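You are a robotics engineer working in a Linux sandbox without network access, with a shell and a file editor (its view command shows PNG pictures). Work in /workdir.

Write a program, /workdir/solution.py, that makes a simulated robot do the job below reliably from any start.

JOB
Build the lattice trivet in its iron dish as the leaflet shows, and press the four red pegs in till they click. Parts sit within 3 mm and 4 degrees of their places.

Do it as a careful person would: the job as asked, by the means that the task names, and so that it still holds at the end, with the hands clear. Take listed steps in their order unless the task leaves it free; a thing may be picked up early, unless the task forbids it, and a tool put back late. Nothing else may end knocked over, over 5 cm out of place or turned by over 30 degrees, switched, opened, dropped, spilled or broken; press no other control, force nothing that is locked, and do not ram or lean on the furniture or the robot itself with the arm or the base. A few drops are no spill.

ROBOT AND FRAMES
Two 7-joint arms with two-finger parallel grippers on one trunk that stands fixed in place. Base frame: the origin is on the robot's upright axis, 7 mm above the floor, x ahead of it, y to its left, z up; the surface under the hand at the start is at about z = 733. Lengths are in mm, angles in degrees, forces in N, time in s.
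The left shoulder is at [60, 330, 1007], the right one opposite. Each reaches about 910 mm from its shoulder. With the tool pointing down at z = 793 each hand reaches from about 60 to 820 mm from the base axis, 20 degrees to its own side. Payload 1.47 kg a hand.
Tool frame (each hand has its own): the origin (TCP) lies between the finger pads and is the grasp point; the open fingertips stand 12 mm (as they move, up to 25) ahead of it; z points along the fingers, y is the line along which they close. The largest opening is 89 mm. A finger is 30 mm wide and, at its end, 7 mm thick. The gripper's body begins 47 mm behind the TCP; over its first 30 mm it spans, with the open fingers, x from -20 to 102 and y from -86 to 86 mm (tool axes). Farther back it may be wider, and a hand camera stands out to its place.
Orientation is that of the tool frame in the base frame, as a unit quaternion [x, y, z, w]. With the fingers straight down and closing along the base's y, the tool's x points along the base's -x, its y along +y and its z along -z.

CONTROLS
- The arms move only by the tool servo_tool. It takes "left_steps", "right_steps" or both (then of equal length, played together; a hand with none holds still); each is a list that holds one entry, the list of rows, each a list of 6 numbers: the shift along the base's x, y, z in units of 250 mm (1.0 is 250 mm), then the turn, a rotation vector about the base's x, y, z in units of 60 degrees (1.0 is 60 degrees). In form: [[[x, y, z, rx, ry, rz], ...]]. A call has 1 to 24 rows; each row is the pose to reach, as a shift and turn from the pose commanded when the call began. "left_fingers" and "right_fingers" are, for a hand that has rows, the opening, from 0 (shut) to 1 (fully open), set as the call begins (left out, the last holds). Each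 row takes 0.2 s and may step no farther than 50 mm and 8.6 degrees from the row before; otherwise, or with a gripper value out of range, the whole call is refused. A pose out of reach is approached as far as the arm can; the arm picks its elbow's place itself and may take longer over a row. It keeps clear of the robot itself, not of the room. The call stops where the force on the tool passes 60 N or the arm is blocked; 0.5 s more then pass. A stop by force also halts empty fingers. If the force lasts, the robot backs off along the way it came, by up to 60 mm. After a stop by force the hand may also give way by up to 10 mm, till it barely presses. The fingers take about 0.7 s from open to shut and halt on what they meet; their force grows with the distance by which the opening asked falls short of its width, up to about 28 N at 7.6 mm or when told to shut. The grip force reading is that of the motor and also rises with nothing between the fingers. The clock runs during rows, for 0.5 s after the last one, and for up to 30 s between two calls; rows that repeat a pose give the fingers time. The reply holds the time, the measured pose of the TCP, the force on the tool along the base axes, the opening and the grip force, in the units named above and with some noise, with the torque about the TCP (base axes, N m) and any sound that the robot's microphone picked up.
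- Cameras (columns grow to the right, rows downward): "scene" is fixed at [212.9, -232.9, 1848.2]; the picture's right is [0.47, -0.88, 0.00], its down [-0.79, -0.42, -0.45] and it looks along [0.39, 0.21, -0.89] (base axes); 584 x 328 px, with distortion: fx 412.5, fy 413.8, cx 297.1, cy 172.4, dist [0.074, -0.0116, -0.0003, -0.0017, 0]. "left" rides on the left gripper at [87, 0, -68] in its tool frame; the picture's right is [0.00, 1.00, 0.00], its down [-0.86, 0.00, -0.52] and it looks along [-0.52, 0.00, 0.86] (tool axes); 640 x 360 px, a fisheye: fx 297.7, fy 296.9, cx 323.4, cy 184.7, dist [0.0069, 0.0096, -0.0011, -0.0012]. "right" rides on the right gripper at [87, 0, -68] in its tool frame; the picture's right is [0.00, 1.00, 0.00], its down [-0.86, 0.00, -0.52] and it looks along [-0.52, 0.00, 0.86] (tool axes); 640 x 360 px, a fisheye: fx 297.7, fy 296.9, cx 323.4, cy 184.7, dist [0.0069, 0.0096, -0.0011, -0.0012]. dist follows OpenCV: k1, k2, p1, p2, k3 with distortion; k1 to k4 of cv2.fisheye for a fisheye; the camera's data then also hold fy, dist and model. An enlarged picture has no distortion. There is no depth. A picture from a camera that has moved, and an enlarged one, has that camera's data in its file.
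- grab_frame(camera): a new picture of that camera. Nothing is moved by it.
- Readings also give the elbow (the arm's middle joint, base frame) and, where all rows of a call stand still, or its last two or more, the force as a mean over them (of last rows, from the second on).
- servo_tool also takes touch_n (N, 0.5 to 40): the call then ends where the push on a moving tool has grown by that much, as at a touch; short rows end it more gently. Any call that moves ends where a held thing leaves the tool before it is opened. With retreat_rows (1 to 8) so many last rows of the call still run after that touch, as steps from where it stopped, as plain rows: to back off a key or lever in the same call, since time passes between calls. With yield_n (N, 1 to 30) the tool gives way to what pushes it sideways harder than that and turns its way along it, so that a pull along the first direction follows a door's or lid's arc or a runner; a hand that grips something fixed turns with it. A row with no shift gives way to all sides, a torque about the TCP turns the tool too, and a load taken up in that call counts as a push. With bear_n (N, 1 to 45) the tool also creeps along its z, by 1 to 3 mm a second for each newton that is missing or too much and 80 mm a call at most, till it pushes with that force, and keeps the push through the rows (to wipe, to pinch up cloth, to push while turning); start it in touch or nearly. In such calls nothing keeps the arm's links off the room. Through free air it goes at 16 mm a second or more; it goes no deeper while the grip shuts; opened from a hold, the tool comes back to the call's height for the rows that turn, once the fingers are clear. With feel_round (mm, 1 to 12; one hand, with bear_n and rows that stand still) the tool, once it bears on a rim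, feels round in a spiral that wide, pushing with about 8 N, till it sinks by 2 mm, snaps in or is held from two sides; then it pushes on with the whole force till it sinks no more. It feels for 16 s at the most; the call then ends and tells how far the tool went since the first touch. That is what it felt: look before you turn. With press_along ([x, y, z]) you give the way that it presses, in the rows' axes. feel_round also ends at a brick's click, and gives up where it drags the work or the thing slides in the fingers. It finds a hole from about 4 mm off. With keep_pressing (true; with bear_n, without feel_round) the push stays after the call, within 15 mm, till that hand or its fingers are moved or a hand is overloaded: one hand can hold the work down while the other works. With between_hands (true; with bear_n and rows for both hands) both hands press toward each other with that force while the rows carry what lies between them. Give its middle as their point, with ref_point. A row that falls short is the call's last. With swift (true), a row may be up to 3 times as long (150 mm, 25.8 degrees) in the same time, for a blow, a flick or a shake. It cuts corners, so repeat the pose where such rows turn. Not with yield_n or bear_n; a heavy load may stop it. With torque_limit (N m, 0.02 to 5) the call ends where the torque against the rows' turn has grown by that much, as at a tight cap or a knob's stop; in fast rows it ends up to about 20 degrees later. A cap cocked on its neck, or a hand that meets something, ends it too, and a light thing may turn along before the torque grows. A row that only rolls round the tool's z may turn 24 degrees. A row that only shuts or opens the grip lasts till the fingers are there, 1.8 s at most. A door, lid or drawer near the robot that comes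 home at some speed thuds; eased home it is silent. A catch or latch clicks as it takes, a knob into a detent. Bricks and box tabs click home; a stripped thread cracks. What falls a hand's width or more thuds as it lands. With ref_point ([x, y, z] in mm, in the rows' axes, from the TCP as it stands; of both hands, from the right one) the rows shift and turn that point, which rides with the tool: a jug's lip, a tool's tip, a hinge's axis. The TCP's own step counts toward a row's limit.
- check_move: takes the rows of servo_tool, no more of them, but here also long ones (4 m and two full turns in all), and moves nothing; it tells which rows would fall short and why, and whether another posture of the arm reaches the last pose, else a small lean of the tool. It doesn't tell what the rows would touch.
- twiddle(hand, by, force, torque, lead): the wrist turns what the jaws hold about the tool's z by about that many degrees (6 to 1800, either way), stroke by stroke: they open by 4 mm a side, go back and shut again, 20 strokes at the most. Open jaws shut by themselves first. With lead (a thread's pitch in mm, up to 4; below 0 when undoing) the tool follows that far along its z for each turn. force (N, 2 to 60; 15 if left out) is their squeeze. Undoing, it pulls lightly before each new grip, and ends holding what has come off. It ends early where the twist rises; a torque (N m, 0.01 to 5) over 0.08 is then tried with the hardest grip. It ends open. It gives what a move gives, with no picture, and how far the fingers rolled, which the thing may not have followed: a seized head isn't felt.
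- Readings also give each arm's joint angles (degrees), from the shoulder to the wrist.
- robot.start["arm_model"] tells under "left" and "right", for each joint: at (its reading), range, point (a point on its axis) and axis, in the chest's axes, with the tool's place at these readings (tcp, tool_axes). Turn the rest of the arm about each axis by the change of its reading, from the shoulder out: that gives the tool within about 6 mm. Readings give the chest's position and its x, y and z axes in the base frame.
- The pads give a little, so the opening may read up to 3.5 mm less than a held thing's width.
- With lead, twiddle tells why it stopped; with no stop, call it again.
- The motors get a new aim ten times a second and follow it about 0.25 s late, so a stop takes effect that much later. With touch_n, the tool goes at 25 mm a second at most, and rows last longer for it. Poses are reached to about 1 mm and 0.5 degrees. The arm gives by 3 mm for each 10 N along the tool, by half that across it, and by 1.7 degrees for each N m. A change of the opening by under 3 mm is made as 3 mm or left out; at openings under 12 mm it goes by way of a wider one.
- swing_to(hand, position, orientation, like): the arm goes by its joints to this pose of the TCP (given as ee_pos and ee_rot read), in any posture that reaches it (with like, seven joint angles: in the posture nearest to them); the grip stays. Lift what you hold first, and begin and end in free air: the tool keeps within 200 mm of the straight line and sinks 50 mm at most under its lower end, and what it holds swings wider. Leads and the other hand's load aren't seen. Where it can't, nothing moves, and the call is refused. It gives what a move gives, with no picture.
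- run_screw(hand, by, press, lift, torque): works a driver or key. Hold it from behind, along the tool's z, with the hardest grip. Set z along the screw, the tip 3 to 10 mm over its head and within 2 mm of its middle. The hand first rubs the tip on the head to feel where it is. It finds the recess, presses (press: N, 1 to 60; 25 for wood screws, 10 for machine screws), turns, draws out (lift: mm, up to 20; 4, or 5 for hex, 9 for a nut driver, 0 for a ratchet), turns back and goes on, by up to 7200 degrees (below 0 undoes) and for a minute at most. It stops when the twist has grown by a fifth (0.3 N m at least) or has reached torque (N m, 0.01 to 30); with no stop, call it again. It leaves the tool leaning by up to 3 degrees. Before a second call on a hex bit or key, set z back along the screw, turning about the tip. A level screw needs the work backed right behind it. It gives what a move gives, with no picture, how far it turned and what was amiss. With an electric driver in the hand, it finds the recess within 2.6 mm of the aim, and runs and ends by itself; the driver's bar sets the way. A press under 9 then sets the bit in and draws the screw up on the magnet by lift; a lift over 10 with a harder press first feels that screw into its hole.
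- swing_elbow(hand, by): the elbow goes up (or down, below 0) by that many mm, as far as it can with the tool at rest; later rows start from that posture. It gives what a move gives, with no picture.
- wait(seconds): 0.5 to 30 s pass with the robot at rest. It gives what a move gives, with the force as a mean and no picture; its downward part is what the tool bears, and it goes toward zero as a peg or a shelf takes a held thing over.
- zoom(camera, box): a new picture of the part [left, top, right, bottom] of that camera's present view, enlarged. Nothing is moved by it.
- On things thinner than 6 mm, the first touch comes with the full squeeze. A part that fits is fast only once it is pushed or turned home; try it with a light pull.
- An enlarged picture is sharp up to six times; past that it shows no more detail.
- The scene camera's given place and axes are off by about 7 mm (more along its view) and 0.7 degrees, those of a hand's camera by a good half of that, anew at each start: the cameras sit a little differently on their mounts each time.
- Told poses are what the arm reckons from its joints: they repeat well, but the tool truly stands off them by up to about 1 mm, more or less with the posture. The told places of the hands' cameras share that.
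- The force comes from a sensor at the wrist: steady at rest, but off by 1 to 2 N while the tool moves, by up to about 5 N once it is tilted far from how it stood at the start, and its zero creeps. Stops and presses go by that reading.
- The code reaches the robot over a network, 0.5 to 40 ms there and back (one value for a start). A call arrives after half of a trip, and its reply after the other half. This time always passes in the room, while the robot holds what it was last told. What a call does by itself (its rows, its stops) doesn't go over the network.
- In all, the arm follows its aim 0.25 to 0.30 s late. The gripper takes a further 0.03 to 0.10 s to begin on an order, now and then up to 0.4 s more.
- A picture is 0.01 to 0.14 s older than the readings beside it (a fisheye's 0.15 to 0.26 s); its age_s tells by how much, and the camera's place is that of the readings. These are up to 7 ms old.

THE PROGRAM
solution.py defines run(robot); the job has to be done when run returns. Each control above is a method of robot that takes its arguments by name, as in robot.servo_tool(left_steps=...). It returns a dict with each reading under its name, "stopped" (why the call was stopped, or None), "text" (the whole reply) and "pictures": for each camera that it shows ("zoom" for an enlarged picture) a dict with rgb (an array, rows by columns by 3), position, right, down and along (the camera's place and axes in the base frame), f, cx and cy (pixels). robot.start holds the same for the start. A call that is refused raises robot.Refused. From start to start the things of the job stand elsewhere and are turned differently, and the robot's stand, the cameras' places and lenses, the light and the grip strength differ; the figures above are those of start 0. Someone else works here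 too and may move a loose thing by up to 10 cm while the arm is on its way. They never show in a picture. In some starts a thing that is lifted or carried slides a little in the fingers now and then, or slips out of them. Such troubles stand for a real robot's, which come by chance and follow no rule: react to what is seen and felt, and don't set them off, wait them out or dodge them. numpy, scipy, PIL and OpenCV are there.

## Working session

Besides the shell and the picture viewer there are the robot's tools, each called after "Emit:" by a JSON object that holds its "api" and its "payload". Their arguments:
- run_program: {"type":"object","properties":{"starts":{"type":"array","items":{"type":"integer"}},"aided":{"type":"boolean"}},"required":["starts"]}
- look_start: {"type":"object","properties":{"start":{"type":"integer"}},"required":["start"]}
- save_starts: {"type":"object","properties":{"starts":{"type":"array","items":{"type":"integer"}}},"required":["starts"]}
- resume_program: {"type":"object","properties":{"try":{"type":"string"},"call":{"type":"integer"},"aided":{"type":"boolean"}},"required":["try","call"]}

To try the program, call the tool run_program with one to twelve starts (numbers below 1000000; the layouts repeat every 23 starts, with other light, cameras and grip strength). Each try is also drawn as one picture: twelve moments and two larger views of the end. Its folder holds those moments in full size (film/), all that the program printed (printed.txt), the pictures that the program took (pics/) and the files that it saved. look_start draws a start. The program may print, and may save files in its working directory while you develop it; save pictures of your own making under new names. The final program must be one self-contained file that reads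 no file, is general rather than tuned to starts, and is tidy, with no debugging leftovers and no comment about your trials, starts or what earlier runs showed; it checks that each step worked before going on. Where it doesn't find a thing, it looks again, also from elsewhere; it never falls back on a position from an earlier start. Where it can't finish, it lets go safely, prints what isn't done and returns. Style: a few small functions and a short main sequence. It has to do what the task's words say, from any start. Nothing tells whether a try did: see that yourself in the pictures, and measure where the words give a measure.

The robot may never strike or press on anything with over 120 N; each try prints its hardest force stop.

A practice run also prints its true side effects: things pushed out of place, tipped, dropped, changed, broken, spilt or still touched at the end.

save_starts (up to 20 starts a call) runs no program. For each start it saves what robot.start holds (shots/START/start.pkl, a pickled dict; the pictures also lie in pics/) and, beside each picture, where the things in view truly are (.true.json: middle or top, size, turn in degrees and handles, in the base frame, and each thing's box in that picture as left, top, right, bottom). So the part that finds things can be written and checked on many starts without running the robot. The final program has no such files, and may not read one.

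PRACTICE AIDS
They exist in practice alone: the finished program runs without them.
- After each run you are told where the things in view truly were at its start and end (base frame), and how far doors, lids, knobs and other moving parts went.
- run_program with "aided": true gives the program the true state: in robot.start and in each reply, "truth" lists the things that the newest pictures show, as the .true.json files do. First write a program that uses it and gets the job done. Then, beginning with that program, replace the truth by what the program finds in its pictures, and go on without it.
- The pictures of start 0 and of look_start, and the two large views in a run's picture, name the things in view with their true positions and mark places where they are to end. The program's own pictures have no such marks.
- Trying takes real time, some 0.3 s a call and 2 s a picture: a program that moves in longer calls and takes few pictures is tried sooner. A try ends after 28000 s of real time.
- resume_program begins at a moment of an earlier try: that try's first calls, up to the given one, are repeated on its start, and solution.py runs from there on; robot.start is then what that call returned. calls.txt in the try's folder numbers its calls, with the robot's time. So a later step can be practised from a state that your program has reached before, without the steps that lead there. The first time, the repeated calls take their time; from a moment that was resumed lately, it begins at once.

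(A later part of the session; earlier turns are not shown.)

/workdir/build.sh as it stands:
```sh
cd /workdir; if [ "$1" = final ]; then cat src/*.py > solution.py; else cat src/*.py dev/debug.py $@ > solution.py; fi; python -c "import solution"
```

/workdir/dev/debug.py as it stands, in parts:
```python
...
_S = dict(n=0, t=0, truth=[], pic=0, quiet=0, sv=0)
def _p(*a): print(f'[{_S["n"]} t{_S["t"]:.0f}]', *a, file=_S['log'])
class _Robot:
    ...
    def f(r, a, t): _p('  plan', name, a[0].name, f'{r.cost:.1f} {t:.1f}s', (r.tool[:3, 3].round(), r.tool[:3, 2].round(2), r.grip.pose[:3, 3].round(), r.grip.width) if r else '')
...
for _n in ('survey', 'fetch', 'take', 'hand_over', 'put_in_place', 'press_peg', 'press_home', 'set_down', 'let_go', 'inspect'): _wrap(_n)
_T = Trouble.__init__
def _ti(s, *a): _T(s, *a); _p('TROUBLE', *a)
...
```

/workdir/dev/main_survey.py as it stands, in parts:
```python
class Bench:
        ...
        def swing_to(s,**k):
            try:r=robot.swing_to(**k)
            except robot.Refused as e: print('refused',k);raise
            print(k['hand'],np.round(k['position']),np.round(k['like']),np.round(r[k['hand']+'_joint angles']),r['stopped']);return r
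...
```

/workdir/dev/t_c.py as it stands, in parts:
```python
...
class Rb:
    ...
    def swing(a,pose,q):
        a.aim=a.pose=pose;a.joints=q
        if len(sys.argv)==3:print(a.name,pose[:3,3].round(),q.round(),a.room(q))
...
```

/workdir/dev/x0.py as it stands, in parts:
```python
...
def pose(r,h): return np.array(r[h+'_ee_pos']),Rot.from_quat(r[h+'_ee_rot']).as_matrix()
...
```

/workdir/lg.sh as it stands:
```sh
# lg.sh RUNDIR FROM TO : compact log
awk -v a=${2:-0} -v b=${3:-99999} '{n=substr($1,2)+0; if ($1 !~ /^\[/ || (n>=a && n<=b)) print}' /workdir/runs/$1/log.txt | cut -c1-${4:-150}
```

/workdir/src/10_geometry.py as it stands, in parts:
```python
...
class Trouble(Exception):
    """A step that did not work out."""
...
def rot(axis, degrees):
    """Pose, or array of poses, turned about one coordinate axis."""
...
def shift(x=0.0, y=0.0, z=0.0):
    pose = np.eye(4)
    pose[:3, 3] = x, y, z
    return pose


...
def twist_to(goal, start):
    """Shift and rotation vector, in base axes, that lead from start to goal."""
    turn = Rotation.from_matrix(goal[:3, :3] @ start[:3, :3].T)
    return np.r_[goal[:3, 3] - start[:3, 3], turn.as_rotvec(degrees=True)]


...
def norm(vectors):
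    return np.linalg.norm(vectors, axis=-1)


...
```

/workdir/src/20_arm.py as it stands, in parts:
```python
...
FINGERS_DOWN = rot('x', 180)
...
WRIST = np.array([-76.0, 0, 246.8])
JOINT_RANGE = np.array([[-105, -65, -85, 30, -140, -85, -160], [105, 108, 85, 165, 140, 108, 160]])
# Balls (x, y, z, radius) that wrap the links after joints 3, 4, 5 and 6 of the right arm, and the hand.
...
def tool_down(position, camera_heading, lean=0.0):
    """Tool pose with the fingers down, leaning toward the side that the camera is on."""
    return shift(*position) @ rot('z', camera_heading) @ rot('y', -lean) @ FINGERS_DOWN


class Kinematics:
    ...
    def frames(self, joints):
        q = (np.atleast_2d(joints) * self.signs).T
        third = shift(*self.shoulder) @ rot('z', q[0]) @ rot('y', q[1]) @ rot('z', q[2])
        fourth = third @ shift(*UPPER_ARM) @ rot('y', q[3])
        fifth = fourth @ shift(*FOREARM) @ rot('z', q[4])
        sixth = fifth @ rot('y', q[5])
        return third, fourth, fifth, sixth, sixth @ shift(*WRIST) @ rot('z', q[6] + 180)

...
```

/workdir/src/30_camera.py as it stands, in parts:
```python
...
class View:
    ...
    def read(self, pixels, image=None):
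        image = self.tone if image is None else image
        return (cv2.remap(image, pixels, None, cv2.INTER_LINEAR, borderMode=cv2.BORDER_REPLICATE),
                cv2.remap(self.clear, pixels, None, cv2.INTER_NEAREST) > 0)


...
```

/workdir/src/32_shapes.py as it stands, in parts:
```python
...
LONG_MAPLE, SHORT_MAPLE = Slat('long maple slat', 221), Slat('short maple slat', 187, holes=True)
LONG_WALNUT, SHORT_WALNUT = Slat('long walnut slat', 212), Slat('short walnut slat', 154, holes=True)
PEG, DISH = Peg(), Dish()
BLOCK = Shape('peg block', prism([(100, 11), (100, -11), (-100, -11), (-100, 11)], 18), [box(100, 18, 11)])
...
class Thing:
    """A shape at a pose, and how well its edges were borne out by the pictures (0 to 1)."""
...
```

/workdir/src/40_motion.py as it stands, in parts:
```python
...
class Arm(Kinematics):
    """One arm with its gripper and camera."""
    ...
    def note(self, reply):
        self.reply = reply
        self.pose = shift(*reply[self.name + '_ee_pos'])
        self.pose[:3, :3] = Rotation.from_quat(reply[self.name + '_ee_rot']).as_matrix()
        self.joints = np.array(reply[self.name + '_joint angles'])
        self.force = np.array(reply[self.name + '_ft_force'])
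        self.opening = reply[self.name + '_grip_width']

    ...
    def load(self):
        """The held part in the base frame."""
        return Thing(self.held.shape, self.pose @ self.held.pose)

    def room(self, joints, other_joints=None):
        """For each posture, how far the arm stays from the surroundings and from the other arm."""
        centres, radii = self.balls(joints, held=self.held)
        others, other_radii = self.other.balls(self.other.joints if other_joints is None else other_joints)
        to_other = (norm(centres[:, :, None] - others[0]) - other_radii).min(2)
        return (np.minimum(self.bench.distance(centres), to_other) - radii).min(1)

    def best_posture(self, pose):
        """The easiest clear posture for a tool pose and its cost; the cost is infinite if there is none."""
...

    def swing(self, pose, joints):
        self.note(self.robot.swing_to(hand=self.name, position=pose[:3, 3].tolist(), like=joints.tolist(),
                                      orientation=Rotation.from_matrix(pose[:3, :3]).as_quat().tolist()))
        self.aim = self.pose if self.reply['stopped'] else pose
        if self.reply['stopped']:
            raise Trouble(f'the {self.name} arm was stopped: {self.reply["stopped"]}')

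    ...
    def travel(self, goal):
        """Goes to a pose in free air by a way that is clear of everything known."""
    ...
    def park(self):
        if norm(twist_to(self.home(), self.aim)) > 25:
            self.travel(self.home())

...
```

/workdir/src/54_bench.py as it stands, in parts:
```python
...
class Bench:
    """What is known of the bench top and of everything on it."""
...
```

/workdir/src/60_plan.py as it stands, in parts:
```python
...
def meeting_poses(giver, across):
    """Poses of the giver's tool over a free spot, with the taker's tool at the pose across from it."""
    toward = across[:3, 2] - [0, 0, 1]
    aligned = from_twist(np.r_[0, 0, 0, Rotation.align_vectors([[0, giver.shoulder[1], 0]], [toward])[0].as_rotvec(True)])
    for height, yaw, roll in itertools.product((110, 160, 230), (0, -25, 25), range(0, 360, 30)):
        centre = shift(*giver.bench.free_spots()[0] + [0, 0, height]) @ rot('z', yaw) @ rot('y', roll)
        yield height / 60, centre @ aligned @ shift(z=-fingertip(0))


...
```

```bash
cd /workdir && bash lg.sh 010_start3 60 82 | grep -v "fingers'"; echo; grep -h "stock\|fit.*dish \|look_in_hand" runs/010_start3/log.txt | cut -c1-140 | sed -n '4,30p'; bash lg.sh 010_start3 218 310
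```

```text
[62 t86]     swing l  [ 560.   421.1 1050.4] F [-0.2 -0.1  0.2] w 0.0 [-19  -5   1 115  24  59 -68] 
[65 t90]     swing l  [ 709.3  385.4 1050.6] F [-0.1  0.1  0. ] w 0.0 [-3 16 -2 93  1 47 -1] 
[67 t91] stock z 741.02 wall -606.0 -4.5 built [] 14s
[68 t120]     swing l  [498.5 -10.2 814.3] F [ 0.1 -0.1  0.2] w 0.0 [ 38  27   0 107   0  46   0] 
[69 t125]     servo l {'touch_n': 3} [499.6  -9.5 760.4] F [ 0.  -0.3  0.6] w 0.0  the force on the tool change
[70 t127]     servo l  [499.4  -8.9 810.4] F [ 0.1 -0.2  0. ] w 0.0  
[70 t127] stock z 736.15 wall -606.0 -4.5 built [] 14s
[70 t127]       dish [ 654. -157.  736.] 86 [-0.  0.  1.] m=0.63 [ 0.2  1.4 -0.2 -0.3]
[70 t127]       peg block [736. 127. 747.] 86 [0. 0. 1.] m=0.90 [-0.9  0.5  0.  -0.4]
[70 t127]       long maple slat [620. 159. 746.] 85 [ 0. -0.  1.] m=0.78 [-0.3  0.8 -0.4  0. ]
[70 t127]       short maple slat [ 442. -105.  746.] 127 [-0. -0.  1.] m=0.72 [-0.6  0.1 -0.3  0.3]
[70 t127]       short maple slat [417.  65. 746.] 18 [-0.  0.  1.] m=0.71 [ 0.2  0.8 -0.2 -0.3]
[70 t127]       long walnut slat [ 591. -458.  746.] 87 [ 0. -0.  1.] m=0.70 [-0.2  0.5  0.3  0.1]
[70 t127]       short walnut slat [ 533. -409.  746.] 91 [0. 0. 1.] m=0.62 [ 0.1  0.4  0.1 -0.2]
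[70 t127]       long walnut slat [ 415. -453.  746.] 73 [0. 0. 1.] m=0.62 [-0.5  0.5 -0.2 -0.1]
[70 t127]       short walnut slat [ 702. -419.  746.] 97 [ 0. -0.  1.] m=0.60 [-0.1  0.8  0.3  0.5]
[70 t127]       red peg [528.  90. 747.] -1 [ 0.  0. -1.] m=0.85 [ -0.1   0.1   0.2 -12.1]
[70 t127]       red peg [492. 178. 748.] 1 [ 0. -0. -1.] m=0.85 [  0.1  -0.1   0.3 -35.9]
[70 t127]       red peg [775.  30. 748.] 0 [ 0.  0. -1.] m=0.84 [  0.2   0.9   0.3 -19.9]
[70 t127]       red peg [676.  55. 747.] -1 [ 0. -0. -1.] m=0.81 [ -0.5   1.    0.1 -72.8]
[70 t127] >> fetch [0]
[70 t127]   plan plan_direct left 2.6 0.1s (array([622., 188., 771.]), array([-0.03, -0.34, -0.94]), array([-30.,   0.,  25.]), 16.0)
[70 t127]   plan plan_direct right 0.8 0.1s (array([619., 156., 769.]), array([ 0.02,  0.17, -0.98]), array([-3.,  0., 23.]), 16.0)
[70 t127] >> take []
[70 t127]   plan plan_direct right 0.8 0.1s (array([619., 156., 769.]), array([ 0.02,  0.17, -0.98]), array([-3.,  0., 23.]), 16.0)
[71 t159]     swing l  [378.2 495.9 966.3] F [0.3 0.  0.2] w 0.0 [-27 -22  -1 138   0  63 -28] 
[73 t163]     swing r  [618.1 156.4 818.8] F [ 0.  -0.2 -0.6] w 40.0 [ 38  63   2  46   5  64 -48] 
[75 t164]   fit 1 look_at_part long maple slat 1 m=0.79 [ 0.3 -0.4  0.  -0.   0.  -0. ] err [-0.   0.4 -0.3  0. ]
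[77 t167]     servo r {'touch_n': 4} [619.6 156.1 799.1] F [ 0.3 -0.2 -0.1] w 26.7  
[78 t169]     servo r {'touch_n': 4} [619.6 155.9 769.5] F [ 0.5 -0.4  0.4] w 26.7  
[80 t172]     servo r  [619.  156.  819.8] F [ 0.2  0.  -0.6] w 15.9  
[80 t172] >> put_in_place [0]
[81 t173]     swing r  [639.5  93.4 821.4] F [-4.2  5.8 -0.9] w 0.0 [ 31  57   5  57   4  61 -54] the held thing left the tool
[81 t173] TROUBLE the right arm was stopped: stopped (right hand): the held thing left the tool; the commanded pose is now the measured one
[81 t173] >> let_go []

[163 t311]   fit 3 look_in_hand long maple slat 1 m=0.65 [ 0.1  0.1 -0.1 -0.   1.1  0. ] err [ 0.7  0.  -0.8 -0.3]
[165 t312]   fit 4 look_at_dish dish 1 m=0.61 [ 0.7 -0.4  0.2  0.1 -0.1 -0.1] err [ 1.   1.1  0.  -0.4]
[181 t338]   fit 6 look_in_hand short maple slat 1 m=0.70 [-0.1  0.1 -0.8 -0.   0.5 -0.1] err [ 0.3  0.2 -0.3  0.5]
[183 t339]   fit 7 look_at_dish dish 2 m=0.59 [-0.2 -0.  -0.2 -0.   0.   0.1] err [ 0.7  1.1 -0.1 -0.3]
[183 t339]   fit 8 look_at_dish long maple slat 1 m=0.77 [ 0.5 -0.  -0.  -0.  -0.   0. ] err [-0.2  0.6  0.4 -0.3]
[199 t366]   fit 10 look_in_hand short maple slat 1 m=0.72 [ 0.3  0.4 -0.3 -0.   0.  -0. ] err [ 0.4  0.3 -0.1 -0.3]
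[201 t367]   fit 11 look_at_dish dish 3 m=0.52 [ 0.3  0.6 -0.4 -0.1  0.1 -0.1] err [ 1.   1.7 -0.5 -0.4]
[201 t367]   fit 12 look_at_dish long maple slat 2 m=0.65 [ 0.4 -0.1 -0.  -0.  -0.   0.1] err [ 0.1  1.2 -0.1 -0.3]
[217 t395]   fit 14 look_in_hand long walnut slat 1 m=0.71 [ 0.3  0.   0.2  0.  -0.7 -0. ] err [-0.4  0.4  0.1 -0.1]
[219 t396]   fit 15 look_at_dish dish 4 m=0.54 [-1.   0.9 -0.   0.1  0.2  0.3] err [ 0.1  2.6 -0.6 -0.1]
[219 t396]   fit 16 look_at_dish long maple slat 3 m=0.71 [ 0.1 -0.   0.  -0.  -0.  -0. ] err [-0.9  1.7 -0.1 -0.1]
[235 t424]   fit 18 look_in_hand long walnut slat 1 m=0.89 [ 0.4  0.2  0.4  0.  -0.9 -0.1] err [-0.9  0.6 -0.7  0.1]
[237 t425]   fit 19 look_at_dish dish 5 m=0.53 [-0.1 -0.1  0.1 -0.1 -0.1  0. ] err [-0.   2.5 -0.4 -0.1]
[237 t425]   fit 20 look_at_dish long maple slat 4 m=0.67 [ 0.1  0.  -0.  -0.  -0.  -0. ] err [-1.   0.6  0.  -0.1]
[253 t450]   fit 22 look_in_hand short walnut slat 1 m=0.82 [0.4 0.3 0.3 0.  0.1 0.1] err [-0.7  0.8  0.1 -0.3]
[255 t451]   fit 23 look_at_dish dish 6 m=0.61 [ 0.2 -0.3  0.5 -0.1  0.   0.1] err [0.2 2.2 0.  0. ]
[255 t451]   fit 24 look_at_dish long maple slat 5 m=0.72 [ 0.1  0.  -0.  -0.  -0.  -0. ] err [ 0.2  0.4  0.5 -0. ]
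[271 t479]   fit 26 look_in_hand short walnut slat 1 m=0.74 [0.5 0.1 1.5 0.  2.8 0.1] err [-0.1  0.8  0.7  0.1]
[273 t480]   fit 27 look_at_dish dish 7 m=0.52 [-0.5  0.1 -0.8 -0.  -0.1  0. ] err [-0.3  2.4 -0.8  0. ]
[273 t480]   fit 28 look_at_dish long maple slat 6 m=0.64 [ 0.1 -0.1 -0.  -0.  -0.  -0. ] err [-1.2  0.5 -0.3 -0. ]
[289 t519]   fit 30 look_in_hand red peg 1 m=0.95 [-0.4 -0.1  0.4  0.  -2.5  0. ] err [ -1.6   0.8  -0.3 -41.6]
[374 t654] stock z 736.27 wall -606.0 -4.5 built [0, 1, 2, 3, 4, 5, 6] 6s
[385 t698]   fit 32 look_in_hand red peg 1 m=0.96 [-1.3  0.1  0.2 -0.  -2.2 -0. ] err [ -1.5   0.6  -0.1 -50.1]
[219 t396]   fit 15 look_at_dish dish 4 m=0.54 [-1.   0.9 -0.   0.1  0.2  0.3] err [ 0.1  2.6 -0.6 -0.1]
[219 t396]   fit 16 look_at_dish long maple slat 3 m=0.71 [ 0.1 -0.   0.  -0.  -0.  -0. ] err [-0.9  1.7 -0.1 -0.1]
[220 t398]     servo r {'touch_n': 4} [ 677.6 -180.8  800.6] F [-0.1 -0.3 -0.5] w 15.9  
[221 t402]     servo r {'touch_n': 4} [ 678.1 -180.9  773.9] F [-0.3 -0.2  1.7] w 15.9  the force on the tool change
[222 t403]     servo r {'right_fingers': 27} [ 678.1 -180.5  774.4] F [0.6 0.8 0.7] w 27.3  
[223 t405]     servo r  [ 677.6 -181.   824.1] F [ 0.  -0.3 -0.2] w 27.3  
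[223 t405] >> fetch [4]
[223 t405]   plan plan_direct left 24.5 1.6s (array([ 584., -360.,  774.]), array([ 0.25, -0.72, -0.65]), array([-98.,   0.,  30.]), 16.0)
[223 t405]   plan plan_direct right 3.3 0.1s (array([ 592., -432.,  767.]), array([ 0.,  0., -1.]), array([26.,  0., 21.]), 16.0)
[223 t405] >> take []
[223 t405]   plan plan_direct right 3.3 0.1s (array([ 592., -432.,  767.]), array([ 0.,  0., -1.]), array([26.,  0., 21.]), 16.0)
[224 t408]     servo r {'right_fingers': 40} [ 677.7 -181.   824. ] F [ 0.1 -0.3 -0.1] w 40.3  
[225 t411]     swing r  [ 592.3 -432.7  816.8] F [ 0.2 -0.2  0. ] w 40.3 [-19  25   8 111  -5  45 -94] 
[227 t412]   fit 17 look_at_part long walnut slat 1 m=0.61 [ 0.6 -1.3 -0.1  0.  -0.  -0.1] err [ 0.6 -0.7  0.3  0. ]
[228 t413]     servo r {'right_fingers': 27} [ 592.6 -432.6  816.8] F [0.3 0.  0.1] w 27.3  
[229 t415]     servo r {'touch_n': 4} [ 592.5 -433.6  797.1] F [ 0.  -0.4 -0.2] w 27.3  
[230 t417]     servo r {'touch_n': 4} [ 592.9 -433.7  767.1] F [ 0.  -0.1  0.1] w 27.3  
[231 t418]     servo r {'right_fingers': 0} [ 592.9 -433.7  766.9] F [-0.1  0.   0.2] w 15.9  
[232 t420]     servo r  [ 593.1 -433.4  817.2] F [ 0.   0.  -0.5] w 15.9  
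[232 t420] >> put_in_place [4]
[233 t423]     swing r  [ 681.9 -133.9  826.5] F [-0.1 -0.1 -0.3] w 15.9 [18 44 -1 76  1 60 21] 
[235 t424]   fit 18 look_in_hand long walnut slat 1 m=0.89 [ 0.4  0.2  0.4  0.  -0.9 -0.1] err [-0.9  0.6 -0.7  0.1]
[237 t425]   fit 19 look_at_dish dish 5 m=0.53 [-0.1 -0.1  0.1 -0.1 -0.1  0. ] err [-0.   2.5 -0.4 -0.1]
[237 t425]   fit 20 look_at_dish long maple slat 4 m=0.67 [ 0.1  0.  -0.  -0.  -0.  -0. ] err [-1.   0.6  0.  -0.1]
[238 t427]     servo r {'touch_n': 4} [ 681.  -133.1  800.9] F [ 0.1 -0.2 -0.5] w 15.9  
[239 t430]     servo r {'touch_n': 4} [ 681.3 -132.9  774.2] F [0.8 0.  2.6] w 15.9  
[240 t432]     servo r {'right_fingers': 27} [ 681.4 -133.7  771.9] F [ 0.9 -2.1  0.1] w 27.3  
[241 t433]     servo r  [ 680.7 -133.1  822.9] F [ 0.  -0.2 -0.3] w 27.3  
[241 t433] >> fetch [5]
[241 t433]   plan plan_direct left 9.2 0.5s (array([ 528., -376.,  771.]), array([ 0.16, -0.7 , -0.69]), array([-32.,   0.,  25.]), 16.0)
[241 t433]   plan plan_direct left inf 0.5s 
[241 t433]   plan plan_direct right 3.1 0.3s (array([ 534., -435.,  767.]), array([-0.,  0., -1.]), array([26.,  0., 21.]), 16.0)
[241 t433]   plan plan_direct right 3.1 0.3s (array([ 705., -445.,  767.]), array([ 0.,  0., -1.]), array([26.,  0., 21.]), 16.0)
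[241 t433] >> take []
[241 t433]   plan plan_direct right 3.1 0.3s (array([ 705., -445.,  767.]), array([ 0.,  0., -1.]), array([26.,  0., 21.]), 16.0)
[242 t437]     servo r {'right_fingers': 40} [ 680.6 -133.1  822.5] F [ 0.1 -0.2 -0.3] w 40.3  
[243 t438]     swing r  [ 704.8 -446.   816.9] F [ 0.  -0.4 -0.1] w 40.3 [-8 46 -3 75  2 59 71] 
[245 t439]   fit 21 look_at_part short walnut slat 1 m=0.68 [-0.1  0.9 -0.1  0.  -0.   0.1] err [-0.   1.6  0.2  0.6]
[246 t441]     servo r {'right_fingers': 27} [ 705.6 -445.1  817. ] F [ 0.3 -0.3 -0.1] w 27.3  
[247 t442]     servo r {'touch_n': 4} [ 705.3 -444.3  796.9] F [ 0.1 -0.4  0.1] w 27.3  
[248 t444]     servo r {'touch_n': 4} [ 705.3 -444.   767.3] F [0.2 0.  0.2] w 27.3  
[249 t445]     servo r {'right_fingers': 0} [ 705.3 -444.   767.1] F [ 0.1 -0.1  0.2] w 15.9  
[250 t447]     servo r  [ 705.3 -444.5  817.1] F [ 0.2 -0.1 -0.3] w 15.9  
[250 t447] >> put_in_place [5]
[251 t449]     swing r  [ 675.4 -228.3  827.5] F [ 0.4 -0.1  0. ] w 15.9 [ 8 38  1 86 -1 56 14] 
[253 t450]   fit 22 look_in_hand short walnut slat 1 m=0.82 [0.4 0.3 0.3 0.  0.1 0.1] err [-0.7  0.8  0.1 -0.3]
[255 t451]   fit 23 look_at_dish dish 6 m=0.61 [ 0.2 -0.3  0.5 -0.1  0.   0.1] err [0.2 2.2 0.  0. ]
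[255 t451]   fit 24 look_at_dish long maple slat 5 m=0.72 [ 0.1  0.  -0.  -0.  -0.  -0. ] err [ 0.2  0.4  0.5 -0. ]
[256 t453]     servo r {'touch_n': 4} [ 674.8 -228.8  800.9] F [ 0.1 -0.3 -0.4] w 15.9  
[257 t457]     servo r {'touch_n': 4} [ 674.7 -228.9  774.2] F [-1.  -0.1  2. ] w 15.9  
[258 t458]     servo r {'right_fingers': 27} [ 674.9 -229.1  773.2] F [ 0.7 -1.7  0.4] w 27.3  
[259 t460]     servo r  [ 675.  -228.9  823.6] F [ 0.2 -0.1 -0.2] w 27.3  
[259 t460] >> fetch [6]
[259 t460]   plan plan_direct left 9.5 1.3s (array([ 528., -376.,  771.]), array([ 0.16, -0.7 , -0.69]), array([-32.,   0.,  25.]), 16.0)
[259 t460]   plan plan_direct right 3.1 0.3s (array([ 534., -435.,  767.]), array([-0.,  0., -1.]), array([26.,  0., 21.]), 16.0)
[259 t460] >> take []
[259 t460]   plan plan_direct right 3.1 0.3s (array([ 534., -435.,  767.]), array([-0.,  0., -1.]), array([26.,  0., 21.]), 16.0)
[260 t463]     servo r {'right_fingers': 40} [ 674.9 -228.9  823.1] F [ 0.2 -0.1 -0.2] w 40.3  
[261 t466]     swing r  [ 533.8 -434.   817.4] F [ 0.2 -0.1 -0.1] w 40.3 [ -7  16  -5 124   2  40  75] 
[263 t467]   fit 25 look_at_part short walnut slat 1 m=0.68 [-0.   0.6 -0.1  0.  -0.   0.1] err [ 0.2  1.   0.1 -0.1]
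[264 t469]     servo r {'right_fingers': 27} [ 533.7 -434.1  817.4] F [ 0.2 -0.1 -0.1] w 27.3  
[265 t470]     servo r {'touch_n': 4} [ 533.5 -434.5  797.2] F [0.2 0.  0. ] w 27.3  
[266 t472]     servo r {'touch_n': 4} [ 533.6 -434.3  767. ] F [ 0.  -0.2  0.1] w 27.3  
[267 t474]     servo r {'right_fingers': 0} [ 533.5 -434.3  767.1] F [-0.1 -0.2  0.3] w 15.9  
[268 t476]     servo r  [ 533.4 -434.   817.2] F [ 0.1  0.  -0.7] w 15.9  
[268 t476] >> put_in_place [6]
[269 t478]     swing r  [685.4 -86.5 827.1] F [ 0.2  0.1 -0.3] w 15.9 [20 49  2 68 -2 63 26] 
[271 t479]   fit 26 look_in_hand short walnut slat 1 m=0.74 [0.5 0.1 1.5 0.  2.8 0.1] err [-0.1  0.8  0.7  0.1]
[273 t480]   fit 27 look_at_dish dish 7 m=0.52 [-0.5  0.1 -0.8 -0.  -0.1  0. ] err [-0.3  2.4 -0.8  0. ]
[273 t480]   fit 28 look_at_dish long maple slat 6 m=0.64 [ 0.1 -0.1 -0.  -0.  -0.  -0. ] err [-1.2  0.5 -0.3 -0. ]
[274 t483]     servo r {'touch_n': 4} [685.4 -84.7 799.7] F [ 0.1 -0.1 -0.1] w 15.9  
[275 t487]     servo r {'touch_n': 4} [686.1 -84.8 775. ] F [-0.2 -0.3  1. ] w 15.9  the force on the tool change
[276 t488]     servo r {'right_fingers': 27} [685.5 -85.4 775.4] F [-0.1  0.3  0.2] w 27.3  
[277 t490]     servo r  [685.1 -85.5 825.3] F [ 0.1  0.1 -0.1] w 27.3  
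[277 t490] >> fetch [7]
[277 t490]   plan plan_direct left inf 0.8s 
[277 t490]   plan plan_direct left inf 0.8s 
[277 t490]   plan plan_direct left inf 0.7s 
[277 t490]   plan plan_direct left inf 0.7s 
[277 t490]   plan plan_direct right inf 2.1s 
[277 t490]   plan plan_direct right inf 2.1s 
[277 t490]   plan plan_direct right inf 2.0s 
[277 t490]   plan plan_direct right inf 2.0s 
[277 t490]   plan plan_putting left 1.9 0.2s (array([ 593., -223.,  796.]), array([ 0.34, -0.03, -0.94]), array([-4.,  0., 30.]), 18.0)
[277 t490]   plan plan_putting right 1.4 0.2s (array([ 597., -224.,  792.]), array([-0.  , -0.01, -1.  ]), array([ 0.,  0., 26.]), 18.0)
[277 t490]   plan plan_taking left 0.0 0.1s (array([528.,  90., 777.]), array([-0., -0., -1.]), array([  0.,   0., -29.]), 6.0)
[277 t490]   plan plan_taking left 0.0 0.1s (array([492., 178., 777.]), array([ 0., -0., -1.]), array([  0.,   0., -29.]), 6.0)
[277 t490]   plan plan_taking left 1.5 0.1s (array([772.,  29., 781.]), array([ 0.33,  0.09, -0.94]), array([  4.,   0., -33.]), 6.0)
[277 t490]   plan plan_taking left 0.0 0.2s (array([676.,  55., 777.]), array([ 0.,  0., -1.]), array([  0.,   0., -29.]), 6.0)
[277 t490]   plan plan_taking right 0.0 0.1s (array([528.,  90., 777.]), array([-0., -0., -1.]), array([  0.,   0., -29.]), 6.0)
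[277 t490]   plan plan_taking right 0.0 0.1s (array([492., 178., 777.]), array([ 0., -0., -1.]), array([  0.,   0., -29.]), 6.0)
[277 t490]   plan plan_taking right 1.3 0.1s (array([772.,  28., 781.]), array([ 0.3 ,  0.17, -0.94]), array([ -4.,   0., -33.]), 6.0)
[277 t490]   plan plan_taking right 0.3 0.1s (array([674.,  54., 779.]), array([ 0.15,  0.09, -0.98]), array([ -3.,   0., -32.]), 6.0)
[277 t490] >> take []
[277 t490]   plan plan_taking left 0.0 0.1s (array([528.,  90., 777.]), array([-0., -0., -1.]), array([  0.,   0., -29.]), 6.0)
[278 t505]     swing r  [ 380.2 -419.   966.2] F [ 0.1 -0.3 -0.3] w 27.3 [-17 -27   1 143   0  64 -16] 
[279 t507]     servo l {'left_fingers': 40} [380.2 495.4 966.4] F [ 0.3 -0.2  0.3] w 40.0  
[280 t509]     swing l  [527.2  88.4 826.9] F [ 0.1 -0.5  0.2] w 40.0 [ 27  21   0 114   0  45  -3] 
[282 t510]   peg_at 29 m=0.84 [526.8   90.66 747.18] [-0.  0. -1.] [ -1.2   0.7  -0.1 -11.7]
[283 t512]     servo l {'left_fingers': 17} [528.4  90.1 827.1] F [ 0.2 -0.3  0.6] w 16.8  
[284 t513]     servo l {'touch_n': 4} [526.9  90.8 805.8] F [ 0.  -0.1  0.4] w 16.8  
[285 t515]     servo l {'touch_n': 4} [526.6  90.6 777.1] F [ 0.  -0.6  0.6] w 16.8  
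[286 t516]     servo l {'left_fingers': 0} [526.5  90.6 777.1] F [ 0.  -0.5  0.5] w 6.1  
[287 t518]     servo l  [526.6  90.7 827.2] F [ 0.4 -0.3  0.3] w 6.1  
[287 t518] >> hand_over []
[289 t519]   fit 30 look_in_hand red peg 1 m=0.95 [-0.4 -0.1  0.4  0.  -2.5  0. ] err [ -1.6   0.8  -0.3 -41.6]
[289 t519]   plan plan_meeting left 5.3 58.3s (array([390.,  10., 855.]), array([ 0.41, -0.83, -0.38]), array([ 0.,  6., 30.]), 18.0)
[290 t550]     swing l  [526.9  90.6 886.8] F [ 0.1 -0.2  0.4] w 6.1 [ 26  15   1 111   0  54  -3] 
[291 t550] REFUSED swing_to it found no way there; nothing moved
[292 t552]     swing l  [ 527.2   90.2 1036.4] F [ 0.4 -0.3 -0.2] w 6.1 [26  9  2 94  0 77 -3] 
[293 t552] REFUSED swing_to it found no way there; nothing moved
[294 t552] REFUSED swing_to it found no way there; nothing moved
[295 t552]     swing l  [ 526.5   90.5 1036.9] F [ 0.3 -0.3  0.2] w 6.1 [26  9  2 94  0 77 -3] 
[296 t552] REFUSED swing_to it found no way there; nothing moved
[297 t555]     swing l  [381.  494.2 965.9] F [ 0.3 -0.6  0.3] w 6.1 [-27 -21   0 138   0  63 -27] 
[298 t555] REFUSED swing_to it found no way there; nothing moved
[299 t558]     swing l  [ 527.    92.5 1036.3] F [ 0.4 -0.7  0.3] w 6.1 [24  9  3 95  0 76 -4] 
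[300 t560]     swing l  [380.3 494.7 966.1] F [ 0.3 -0.4  0.2] w 6.1 [-27 -21   0 138   0  63 -27] 
[301 t560] REFUSED swing_to it found no way there; nothing moved
[302 t562]     swing l  [380.2 494.8 966.1] F [ 0.3 -0.4  0.2] w 6.1 [-27 -21   0 138   0  63 -27] 
[303 t562] REFUSED swing_to it found no way there; nothing moved
[304 t564]     swing l  [ 526.8   92.2 1036.5] F [-0.1 -0.3  0.1] w 6.1 [25  9  2 95  0 76 -4] 
[305 t566]     swing l  [ 488.2  378.2 1004.6] F [-0.7  5.5  0.6] w 0.0 [ -4  -9  -2 120   0  68 -17] the held thing left the tool
[305 t566] SOUND ['heard: thud']
[305 t566] TROUBLE the left arm was stopped: stopped (left hand): the held thing left the tool; the commanded pose is now the measured one
[305 t566] >> let_go []
[307 t569]     servo l {'left_fingers': 17} [ 491.   364.4 1004.6] F [ 0.1 -0.2  0. ] w 16.8  
[308 t571]     servo l  [ 490.7  364.  1055.6] F [ 0.3 -0.5  0. ] w 16.8  
[310 t574]     servo r  [ 380.1 -418.8 1015.9] F [ 0.2  0.5 -0.4] w 27.3  
[310 t574] >> survey [0]
```

```bash
cd /workdir && sed -i 's/^    for height, yaw, roll in itertools.product((110/    spot = giver.bench.free_spots()[0]\n&/; s/shift(\*giver.bench.free_spots()\[0\] + /shift(*spot + /' src/60_plan.py && python - <<'E'
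import pickle
s=pickle.load(open('/workdir/shots/3/start.pkl','rb'))
for h in('left','right'):print(s['arm_model'][h]['range'])
E
grep -n "" runs/010_start3/calls.txt | sed -n '1,3p;284,292p' | cut -c1-160
cat > dev/x1.py <<'E'
def _run(robot):
    bench = Bench(); bench.z=736; bench.wall=shift(y=-606)
    arms = left, right = Arm(robot, 'left', bench), Arm(robot, 'right', bench)
    left.other, right.other = right, left
    bench.free_spots=lambda:np.array([[400,-10,736.]])
    right.park();left.park()
    for across in (shift(z=55)@rot('x',180)@rot('z',90),):
        n=0
        for cost,tool in meeting_poses(left,across):
            q,c=left.best_posture(tool)
            if c<4 and cost<3 and left.room(q)[0]>5:
                left.travel(tool_down((450,150,900),0))
                P=np.array([f[:3,3] for f in left.frames(np.linspace(left.joints,q,20))[-1]])
                try: left.swing(tool,q);ok='ok'
                except robot.Refused: ok='REF'
                _p('TEST',ok,tool[:3,3].round(),tool[:3,2].round(1),tool[:3,0].round(1),q.round(),round(c,1),P[:,2].min().round(),left.joints.round())
E
bash build.sh dev/x1.py
```

```text
[[-175.0, 175.0], [-116.0, 118.0], [-175.0, 175.0], [-3.0, 181.0], [-175.0, 175.0], [-95.0, 178.0], [-175.0, 175.0]]
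[[-175.0, 175.0], [-116.0, 118.0], [-175.0, 175.0], [-3.0, 181.0], [-175.0, 175.0], [-95.0, 178.0], [-175.0, 175.0]]
1:1 3.2 s servo_tool
2:2 4.2 s wait
3:3 4.2 s zoom
284:284 513.1 s servo_tool
285:285 514.9 s servo_tool
286:286 516.5 s servo_tool
287:287 518.3 s servo_tool
288:288 519.3 s wait
289:289 519.3 s zoom
290:290 550.2 s swing_to
291:291 551.5 s swing_to
292:292 552.2 s swing_to
```

Emit:
{"api": "run_program", "payload": {"starts": [3], "aided": true}}

```text
start 3: the program ran to its end; ended at 69 s after 30 calls; force stops 0; side effects: none; picture: runs/011_start3/film.png
truly, at the start (base frame, mm): short maple slat middle [417.0, 64.0, 746.0], turned 18.0 degrees; long maple slat middle [620.0, 158.0, 746.0], turned -95.0 degrees; short maple slat middle [443.0, -105.0, 746.0], turned 127.0 degrees; short walnut slat middle [702.0, -420.0, 746.0], turned 97.0 degrees; long walnut slat middle [416.0, -454.0, 746.0], turned -107.0 degrees; long walnut slat middle [591.0, -459.0, 746.0], turned -93.0 degrees; short walnut slat middle [533.0, -409.0, 746.0], turned -89.0 degrees; red peg middle [677.0, 54.0, 751.0], turned 72.0 degrees; red peg middle [492.0, 178.0, 751.0], turned -143.0 degrees; red peg middle [528.0, 90.0, 751.0], turned -169.0 degrees; red peg middle [775.0, 29.0, 751.0], turned 20.0 degrees; peg block middle [737.0, 127.0, 747.0], turned -94.0 degrees; trivet dish middle [654.0, -158.0, 745.0], turned -94.0 degrees; setting wheel middle [582.0, 370.0, 741.0], turned -94.0 degrees; mill crank middle [649.0, 381.0, 753.0], turned -94.0 degrees; thumb nut middle [584.0, 427.0, 743.0], turned -94.0 degrees
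truly, at the end (base frame, mm): short maple slat middle [417.0, 64.0, 746.0], turned 18.0 degrees; long maple slat middle [620.0, 158.0, 746.0], turned -95.0 degrees; short maple slat middle [443.0, -105.0, 746.0], turned 127.0 degrees; short walnut slat middle [702.0, -420.0, 746.0], turned 97.0 degrees; long walnut slat middle [416.0, -454.0, 746.0], turned -107.0 degrees; long walnut slat middle [591.0, -459.0, 746.0], turned -93.0 degrees; short walnut slat middle [533.0, -409.0, 746.0], turned -89.0 degrees; red peg middle [677.0, 54.0, 751.0], turned 72.0 degrees; red peg middle [492.0, 178.0, 751.0], turned -143.0 degrees; red peg middle [528.0, 90.0, 751.0], turned -169.0 degrees; red peg middle [775.0, 29.0, 751.0], turned 20.0 degrees; trivet dish middle [654.0, -158.0, 745.0], turned -94.0 degrees; peg block middle [737.0, 127.0, 747.0], turned -94.0 degrees; setting wheel middle [582.0, 370.0, 741.0], turned -94.0 degrees
e 1387, in _run
    left.travel(tool_down((450,150,900),0))
    ~~~~~~~~~~~^^^^^^^^^^^^^^^^^^^^^^^^^^^^
  File "solution.py", line 561, in travel
    raise Trouble(f'the {self.name} arm has no clear way to {goal[:3, 3].round()}')
<run_path>.Trouble: the left arm has no clear way to [450. 150. 900.]

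[30 t69] TROUBLE the left arm has no clear way to [450. 150. 900.]
[30 t69] END cpu 0
```

```bash
cd /workdir && grep TEST runs/011_start3/log.txt | cut -d' ' -f4- | sed 's/  */ /g'
```

```text
ok [410. 12. 846.] [-0.4 -0.9 -0. ] [ 0.9 -0.4 0. ] [ 6. 40. 5. 117. 75. 93. -66.] 3.8 822.0 [ 4. 40. 7. 117. 74. 92. -66.]
ok [410. 12. 846.] [-0.4 -0.9 -0. ] [ 0.8 -0.4 -0.5] [ 6. 40. 5. 117. 75. 93. -36.] 3.7 822.0 [ 6. 40. 5. 117. 75. 93. -36.]
ok [410. 12. 846.] [-0.4 -0.9 0. ] [-0.8 0.4 -0.5] [ 6. 40. 5. 117. 75. 93. 84.] 3.9 822.0 [ 6. 40. 6. 117. 75. 93. 84.]
ok [400. 14. 896.] [ 0. -1. -0.] [1. 0. 0.] [ 1. 19. 12. 143. 100. 83. -72.] 1.0 843.0 [ 2. 19. 10. 143. 100. 83. -73.]
ok [400. 14. 896.] [-0. -1. -0.] [ 0.9 0. -0.5] [ 1. 19. 12. 143. 100. 83. -42.] 0.9 845.0 [ 2. 18. 10. 143. 100. 83. -43.]
ok [400. 14. 896.] [-0. -1. -0.] [ 0.5 0. -0.9] [ 1. 19. 12. 143. 100. 83. -12.] 0.9 846.0 [ 2. 19. 10. 143. 100. 83. -12.]
ok [400. 14. 896.] [-0. -1. -0.] [ 0. 0. -1.] [ 1. 19. 12. 143. 100. 83. 18.] 0.9 846.0 [ 0. 19. 12. 143. 100. 83. 18.]
ok [400. 14. 896.] [-0. -1. 0.] [-0.5 0. -0.9] [ 1. 19. 12. 143. 100. 83. 48.] 0.9 845.0 [ 2. 19. 10. 143. 100. 83. 48.]
ok [400. 14. 896.] [-0. -1. 0.] [-0.9 0. -0.5] [ 1. 19. 12. 143. 100. 83. 78.] 1.0 842.0 [ 2. 19. 11. 143. 100. 83. 78.]
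ok [400. 14. 896.] [-0. -1. 0.] [-1. 0. -0.] [ 1. 19. 12. 143. 100. 83. 108.] 1.3 843.0 [ 1. 18. 12. 143. 100. 82. 108.]
REF [400. 14. 896.] [ 0. -1. 0.] [-0.9 0. 0.5] [ 1. 19. 12. 143. 100. 83. 138.] 2.1 845.0 [ 18. -3. 6. 132. 0. 51. 24.]
ok [400. 14. 896.] [ 0. -1. 0.] [-0.5 0. 0.9] [ -70. 95. 74. 151. 5. 9. -142.] 3.8 657.0 [ -71. 96. 73. 151. 0. 9. -139.]
```

```bash
cd /workdir && cat > dev/x1.py <<'E'
def _run(robot):
    bench = Bench(); bench.z=736; bench.wall=shift(y=-606)
    arms = left, right = Arm(robot, 'left', bench), Arm(robot, 'right', bench)
    left.other, right.other = right, left
    right.park();left.park()
    rng=np.random.default_rng(0)
    H=tool_down((480,150,950),0);qH=left.best_posture(H)[0]
    n=0
    while n<50:
        tool=shift(rng.uniform(380,520),rng.uniform(-50,50),rng.uniform(860,900))@rot('z',rng.uniform(-30,30)-90)@rot('y',-rng.uniform(50,95))@FINGERS_DOWN@rot('z',rng.uniform(0,360))
        q,c=left.best_posture(tool)
        if c<4 and left.room(q)[0]>5 and abs(q[2])<45:
            n+=1
            if norm(left.joints-qH)>15: left.swing(H,qH)
            try: left.swing(tool,q);ok='ok '
            except robot.Refused:
                ok='REF'
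            x=''
            if ok=='REF':
                x=robot.check_move(left_steps=[[(twist_to(tool,H)/[250,250,250,60,60,60]).tolist()]])['text'][-150:].replace('\n',' ')
            _p('TEST',ok,q.round().astype(int),x)
E
bash build.sh dev/x1.py
```

```text
(no output)
```

Emit:
{"api": "run_program", "payload": {"starts": [3], "aided": true}}

```text
start 3: the program ran to its end; ended at 119 s after 39 calls; force stops 0; side effects: none; picture: runs/012_start3/film.png
truly, at the start (base frame, mm): short maple slat middle [417.0, 64.0, 746.0], turned 18.0 degrees; long maple slat middle [620.0, 158.0, 746.0], turned -95.0 degrees; short maple slat middle [443.0, -105.0, 746.0], turned 127.0 degrees; short walnut slat middle [702.0, -420.0, 746.0], turned 97.0 degrees; long walnut slat middle [416.0, -454.0, 746.0], turned -107.0 degrees; long walnut slat middle [591.0, -459.0, 746.0], turned -93.0 degrees; short walnut slat middle [533.0, -409.0, 746.0], turned -89.0 degrees; red peg middle [677.0, 54.0, 751.0], turned 72.0 degrees; red peg middle [492.0, 178.0, 751.0], turned -143.0 degrees; red peg middle [528.0, 90.0, 751.0], turned -169.0 degrees; red peg middle [775.0, 29.0, 751.0], turned 20.0 degrees; peg block middle [737.0, 127.0, 747.0], turned -94.0 degrees; trivet dish middle [654.0, -158.0, 745.0], turned -94.0 degrees; setting wheel middle [582.0, 370.0, 741.0], turned -94.0 degrees; mill crank middle [649.0, 381.0, 753.0], turned -94.0 degrees; thumb nut middle [584.0, 427.0, 743.0], turned -94.0 degrees
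truly, at the end (base frame, mm): short maple slat middle [417.0, 64.0, 746.0], turned 18.0 degrees; long maple slat middle [620.0, 158.0, 746.0], turned -95.0 degrees; short maple slat middle [443.0, -105.0, 746.0], turned 127.0 degrees; short walnut slat middle [702.0, -420.0, 746.0], turned 97.0 degrees; long walnut slat middle [416.0, -454.0, 746.0], turned -107.0 degrees; long walnut slat middle [591.0, -459.0, 746.0], turned -93.0 degrees; short walnut slat middle [533.0, -409.0, 746.0], turned -89.0 degrees; red peg middle [677.0, 54.0, 751.0], turned 72.0 degrees; red peg middle [492.0, 178.0, 751.0], turned -143.0 degrees; red peg middle [528.0, 90.0, 751.0], turned -169.0 degrees; red peg middle [775.0, 29.0, 751.0], turned 20.0 degrees; trivet dish middle [654.0, -158.0, 745.0], turned -94.0 degrees; peg block middle [737.0, 127.0, 747.0], turned -94.0 degrees; setting wheel middle [582.0, 370.0, 741.0], turned -94.0 degrees
", line 1305, in g
    try: r = f(**kw)
             ~^^^^^^
           ~~~~~~~~~~~~^^
Refused: it found no way there; nothing moved

[39 t119] END cpu 0
```

```bash
cd /workdir && grep TEST runs/012_start3/log.txt | cut -d' ' -f4- | sed 's/  */ /g' | sort
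```

```text
ok [ -3 80 35 56 -132 -84 31] 
ok [ 0 27 12 124 69 87 -156] 
ok [ 11 27 -2 153 -62 -72 -83] 
ok [ 13 18 10 136 114 57 92] 
ok [ 16 23 0 122 93 68 -66] 
ok [ 17 42 -2 102 87 93 20] 
ok [ 2 46 14 100 69 89 -113] 
ok [ 20 38 2 141 -39 -79 126] 
ok [ 20 48 -19 110 -84 -80 50] 
ok [ 22 25 0 141 -58 -52 -5] 
ok [ 25 13 4 136 104 50 -28] 
ok [ 28 30 -17 127 -84 -65 -59] 
ok [ 3 32 13 120 74 80 -23] 
ok [ 3 48 1 116 -94 -78 19] 
ok [ 35 8 -1 137 124 35 -11] 
ok [ 5 18 5 130 82 76 97] 
ok [ 6 16 9 148 -60 -44 114] 
ok [ 8 25 1 125 71 87 -125] 
```

```bash
cd /workdir && grep TEST runs/012_start3/log.txt | tail -1; python - <<'E'
p='src/20_arm.py';s=open(p).read()
s=s.replace("-140, -85, -160]","-140, -30, -160]")
open(p,'w').write(s)
p='src/40_motion.py';s=open(p).read()
a=s.index("    def swing(");b=s.index("        self.aim = self.pose if self.reply")
s=s[:a]+'''    def swing(self, pose, joints, splits=2):
        """Goes to a pose by the joints; a swing that the robot finds too wide is made in halves."""
        try:
            self.note(self.robot.swing_to(hand=self.name, position=pose[:3, 3].tolist(), like=joints.tolist(),
                                          orientation=Rotation.from_matrix(pose[:3, :3]).as_quat().tolist()))
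        except self.robot.Refused:
            if not splits:
                raise
            halfway = (self.joints + joints) / 2
            self.swing(self.frames(halfway)[-1][0], halfway, splits - 1)
            self.swing(pose, joints, splits - 1)
'''+s[b:]
open(p,'w').write(s)
E
cat > dev/x2.py <<'E'
_B = Bench.__init__
def _b(s): _B(s); s.built = set(range(7))
Bench.__init__ = _b
E
bash build.sh dev/x2.py
```

```text
[38 t119] TEST ok  [ 28  30 -17 127 -84 -65 -59] 
```

Emit:
{"api": "resume_program", "payload": {"try": "010_start3", "call": 278, "aided": true}}

```text
start 3: the program ran to its end; ended at 505 s after 0 calls; force stops 0; side effects: none; picture: runs/013_start3/film.png
truly, at the start (base frame, mm): short maple slat middle [417.0, 64.0, 746.0], turned 18.0 degrees; long maple slat middle [620.0, 158.0, 746.0], turned -95.0 degrees; short maple slat middle [443.0, -105.0, 746.0], turned 127.0 degrees; short walnut slat middle [702.0, -420.0, 746.0], turned 97.0 degrees; long walnut slat middle [416.0, -454.0, 746.0], turned -107.0 degrees; long walnut slat middle [591.0, -459.0, 746.0], turned -93.0 degrees; short walnut slat middle [533.0, -409.0, 746.0], turned -89.0 degrees; red peg middle [677.0, 54.0, 751.0], turned 72.0 degrees; red peg middle [492.0, 178.0, 751.0], turned -143.0 degrees; red peg middle [528.0, 90.0, 751.0], turned -169.0 degrees; red peg middle [775.0, 29.0, 751.0], turned 20.0 degrees; peg block middle [737.0, 127.0, 747.0], turned -94.0 degrees; trivet dish middle [654.0, -158.0, 745.0], turned -94.0 degrees; setting wheel middle [582.0, 370.0, 741.0], turned -94.0 degrees; mill crank middle [649.0, 381.0, 753.0], turned -94.0 degrees; thumb nut middle [584.0, 427.0, 743.0], turned -94.0 degrees
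truly, at the end (base frame, mm): short maple slat middle [603.0, -153.0, 753.0], turned 86.0 degrees; long maple slat middle [655.0, -156.0, 753.0], turned -94.0 degrees; short maple slat middle [706.0, -160.0, 753.0], turned -94.0 degrees; short walnut slat middle [650.0, -228.0, 753.0], turned 176.0 degrees; long walnut slat middle [653.0, -180.0, 753.0], turned 176.0 degrees; long walnut slat middle [656.0, -132.0, 753.0], turned 176.0 degrees; short walnut slat middle [660.0, -84.0, 753.0], turned -4.0 degrees; red peg middle [677.0, 54.0, 751.0], turned 72.0 degrees; red peg middle [492.0, 178.0, 751.0], turned -143.0 degrees; red peg middle [528.0, 90.0, 751.0], turned -169.0 degrees; red peg middle [775.0, 29.0, 751.0], turned 20.0 degrees; thumb nut middle [589.0, 482.0, 743.0], turned -94.0 degrees; thumb nut middle [584.0, 427.0, 743.0], turned -94.0 degrees; thumb nut middle [593.0, 538.0, 743.0], turned -94.0 degrees; thumb nut middle [597.0, 594.0, 743.0], turned -94.0 degrees; setting wheel middle [582.0, 370.0, 741.0], turned -94.0 degrees
ution.py", line 1284, in run
    arms = left, right = Arm(robot, 'left', bench), Arm(robot, 'right', bench)
                         ~~~^^^^^^^^^^^^^^^^^^^^^^
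  File "solution.py", line 464, in __init__
    self.lens = start['pictures'][name]
                ~~~~~~~~~~~~~~~~~^^^^^^
KeyError: 'left'

[0 t0] END cpu 1
```

```bash
cd /workdir && python - <<'E'
p='dev/debug.py';s=open(p).read()
s=s.replace("_T = Trouble.__init__",'''_fetch = fetch
def _tt(t): return (t.shape.name, t.pose.tolist(), float(t.match))
def fetch(arms, bench, step):
    open(f'state{_S["n"]}.txt', 'w').write(repr(dict(z=float(bench.z), wall=bench.wall.tolist(), fix=bench.fixtures.data.round().astype(int).tolist(), dish=_tt(bench.dish), loose=[_tt(t) for t in bench.loose], built=bench.built,
        arms=[dict(mount=a.mount.tolist(), err=a.mount_error.tolist(), sh=a.shoulder.tolist(), lens={k: float(a.lens[k]) for k in ('f', 'cx', 'cy')}) for a in arms])))
    return _fetch(arms, bench, step)
_T = Trouble.__init__''')
open(p,'w').write(s)
E
cat > dev/res_t.py <<'E'
_SH = {x.name: x for x in (LONG_MAPLE, SHORT_MAPLE, LONG_WALNUT, SHORT_WALNUT, PEG, DISH, BLOCK)}
def _th(t): return Thing(_SH[t[0]], np.array(t[1]), t[2])
_B = Bench.__init__; _A = Arm.__init__
def _b(s):
    _B(s); s.z, s.z_doubt, s.wall, s.built = _R['z'], 0.3, np.array(_R['wall']), _R['built']
    s.fixtures = cKDTree(np.array(_R['fix'], float)); s.dish = _th(_R['dish']); s.loose = [_th(t) for t in _R['loose']]
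def _a(s, robot, name, bench):
    d = _R['arms'][name == 'right']; st = robot.start
    st.setdefault('arm_model', {})[name] = dict(point=[np.array(d['sh']) - st['chest position']])
    st['pictures'][name] = dict(d['lens'], rgb=np.zeros((360, 640, 3)), position=[0, 0, 0], right=[1, 0, 0], down=[0, 1, 0], along=[0, 0, 1])
    _A(s, robot, name, bench); s.mount, s.mount_error = np.array(d['mount']), np.array(d['err'])
Bench.__init__, Arm.__init__ = _b, _a
_sv = survey
def survey(*a):
    if _S.get('skipped'): return _sv(*a)
    _S['skipped'] = 1
E
cat > resume.sh <<'E'
cd /workdir; (echo -n "_R = "; cat runs/$1/state$2.txt; echo; cat dev/res_t.py) > dev/res.py; shift; shift; bash build.sh dev/res.py $@
E
bash build.sh
```

```text
(no output)
```

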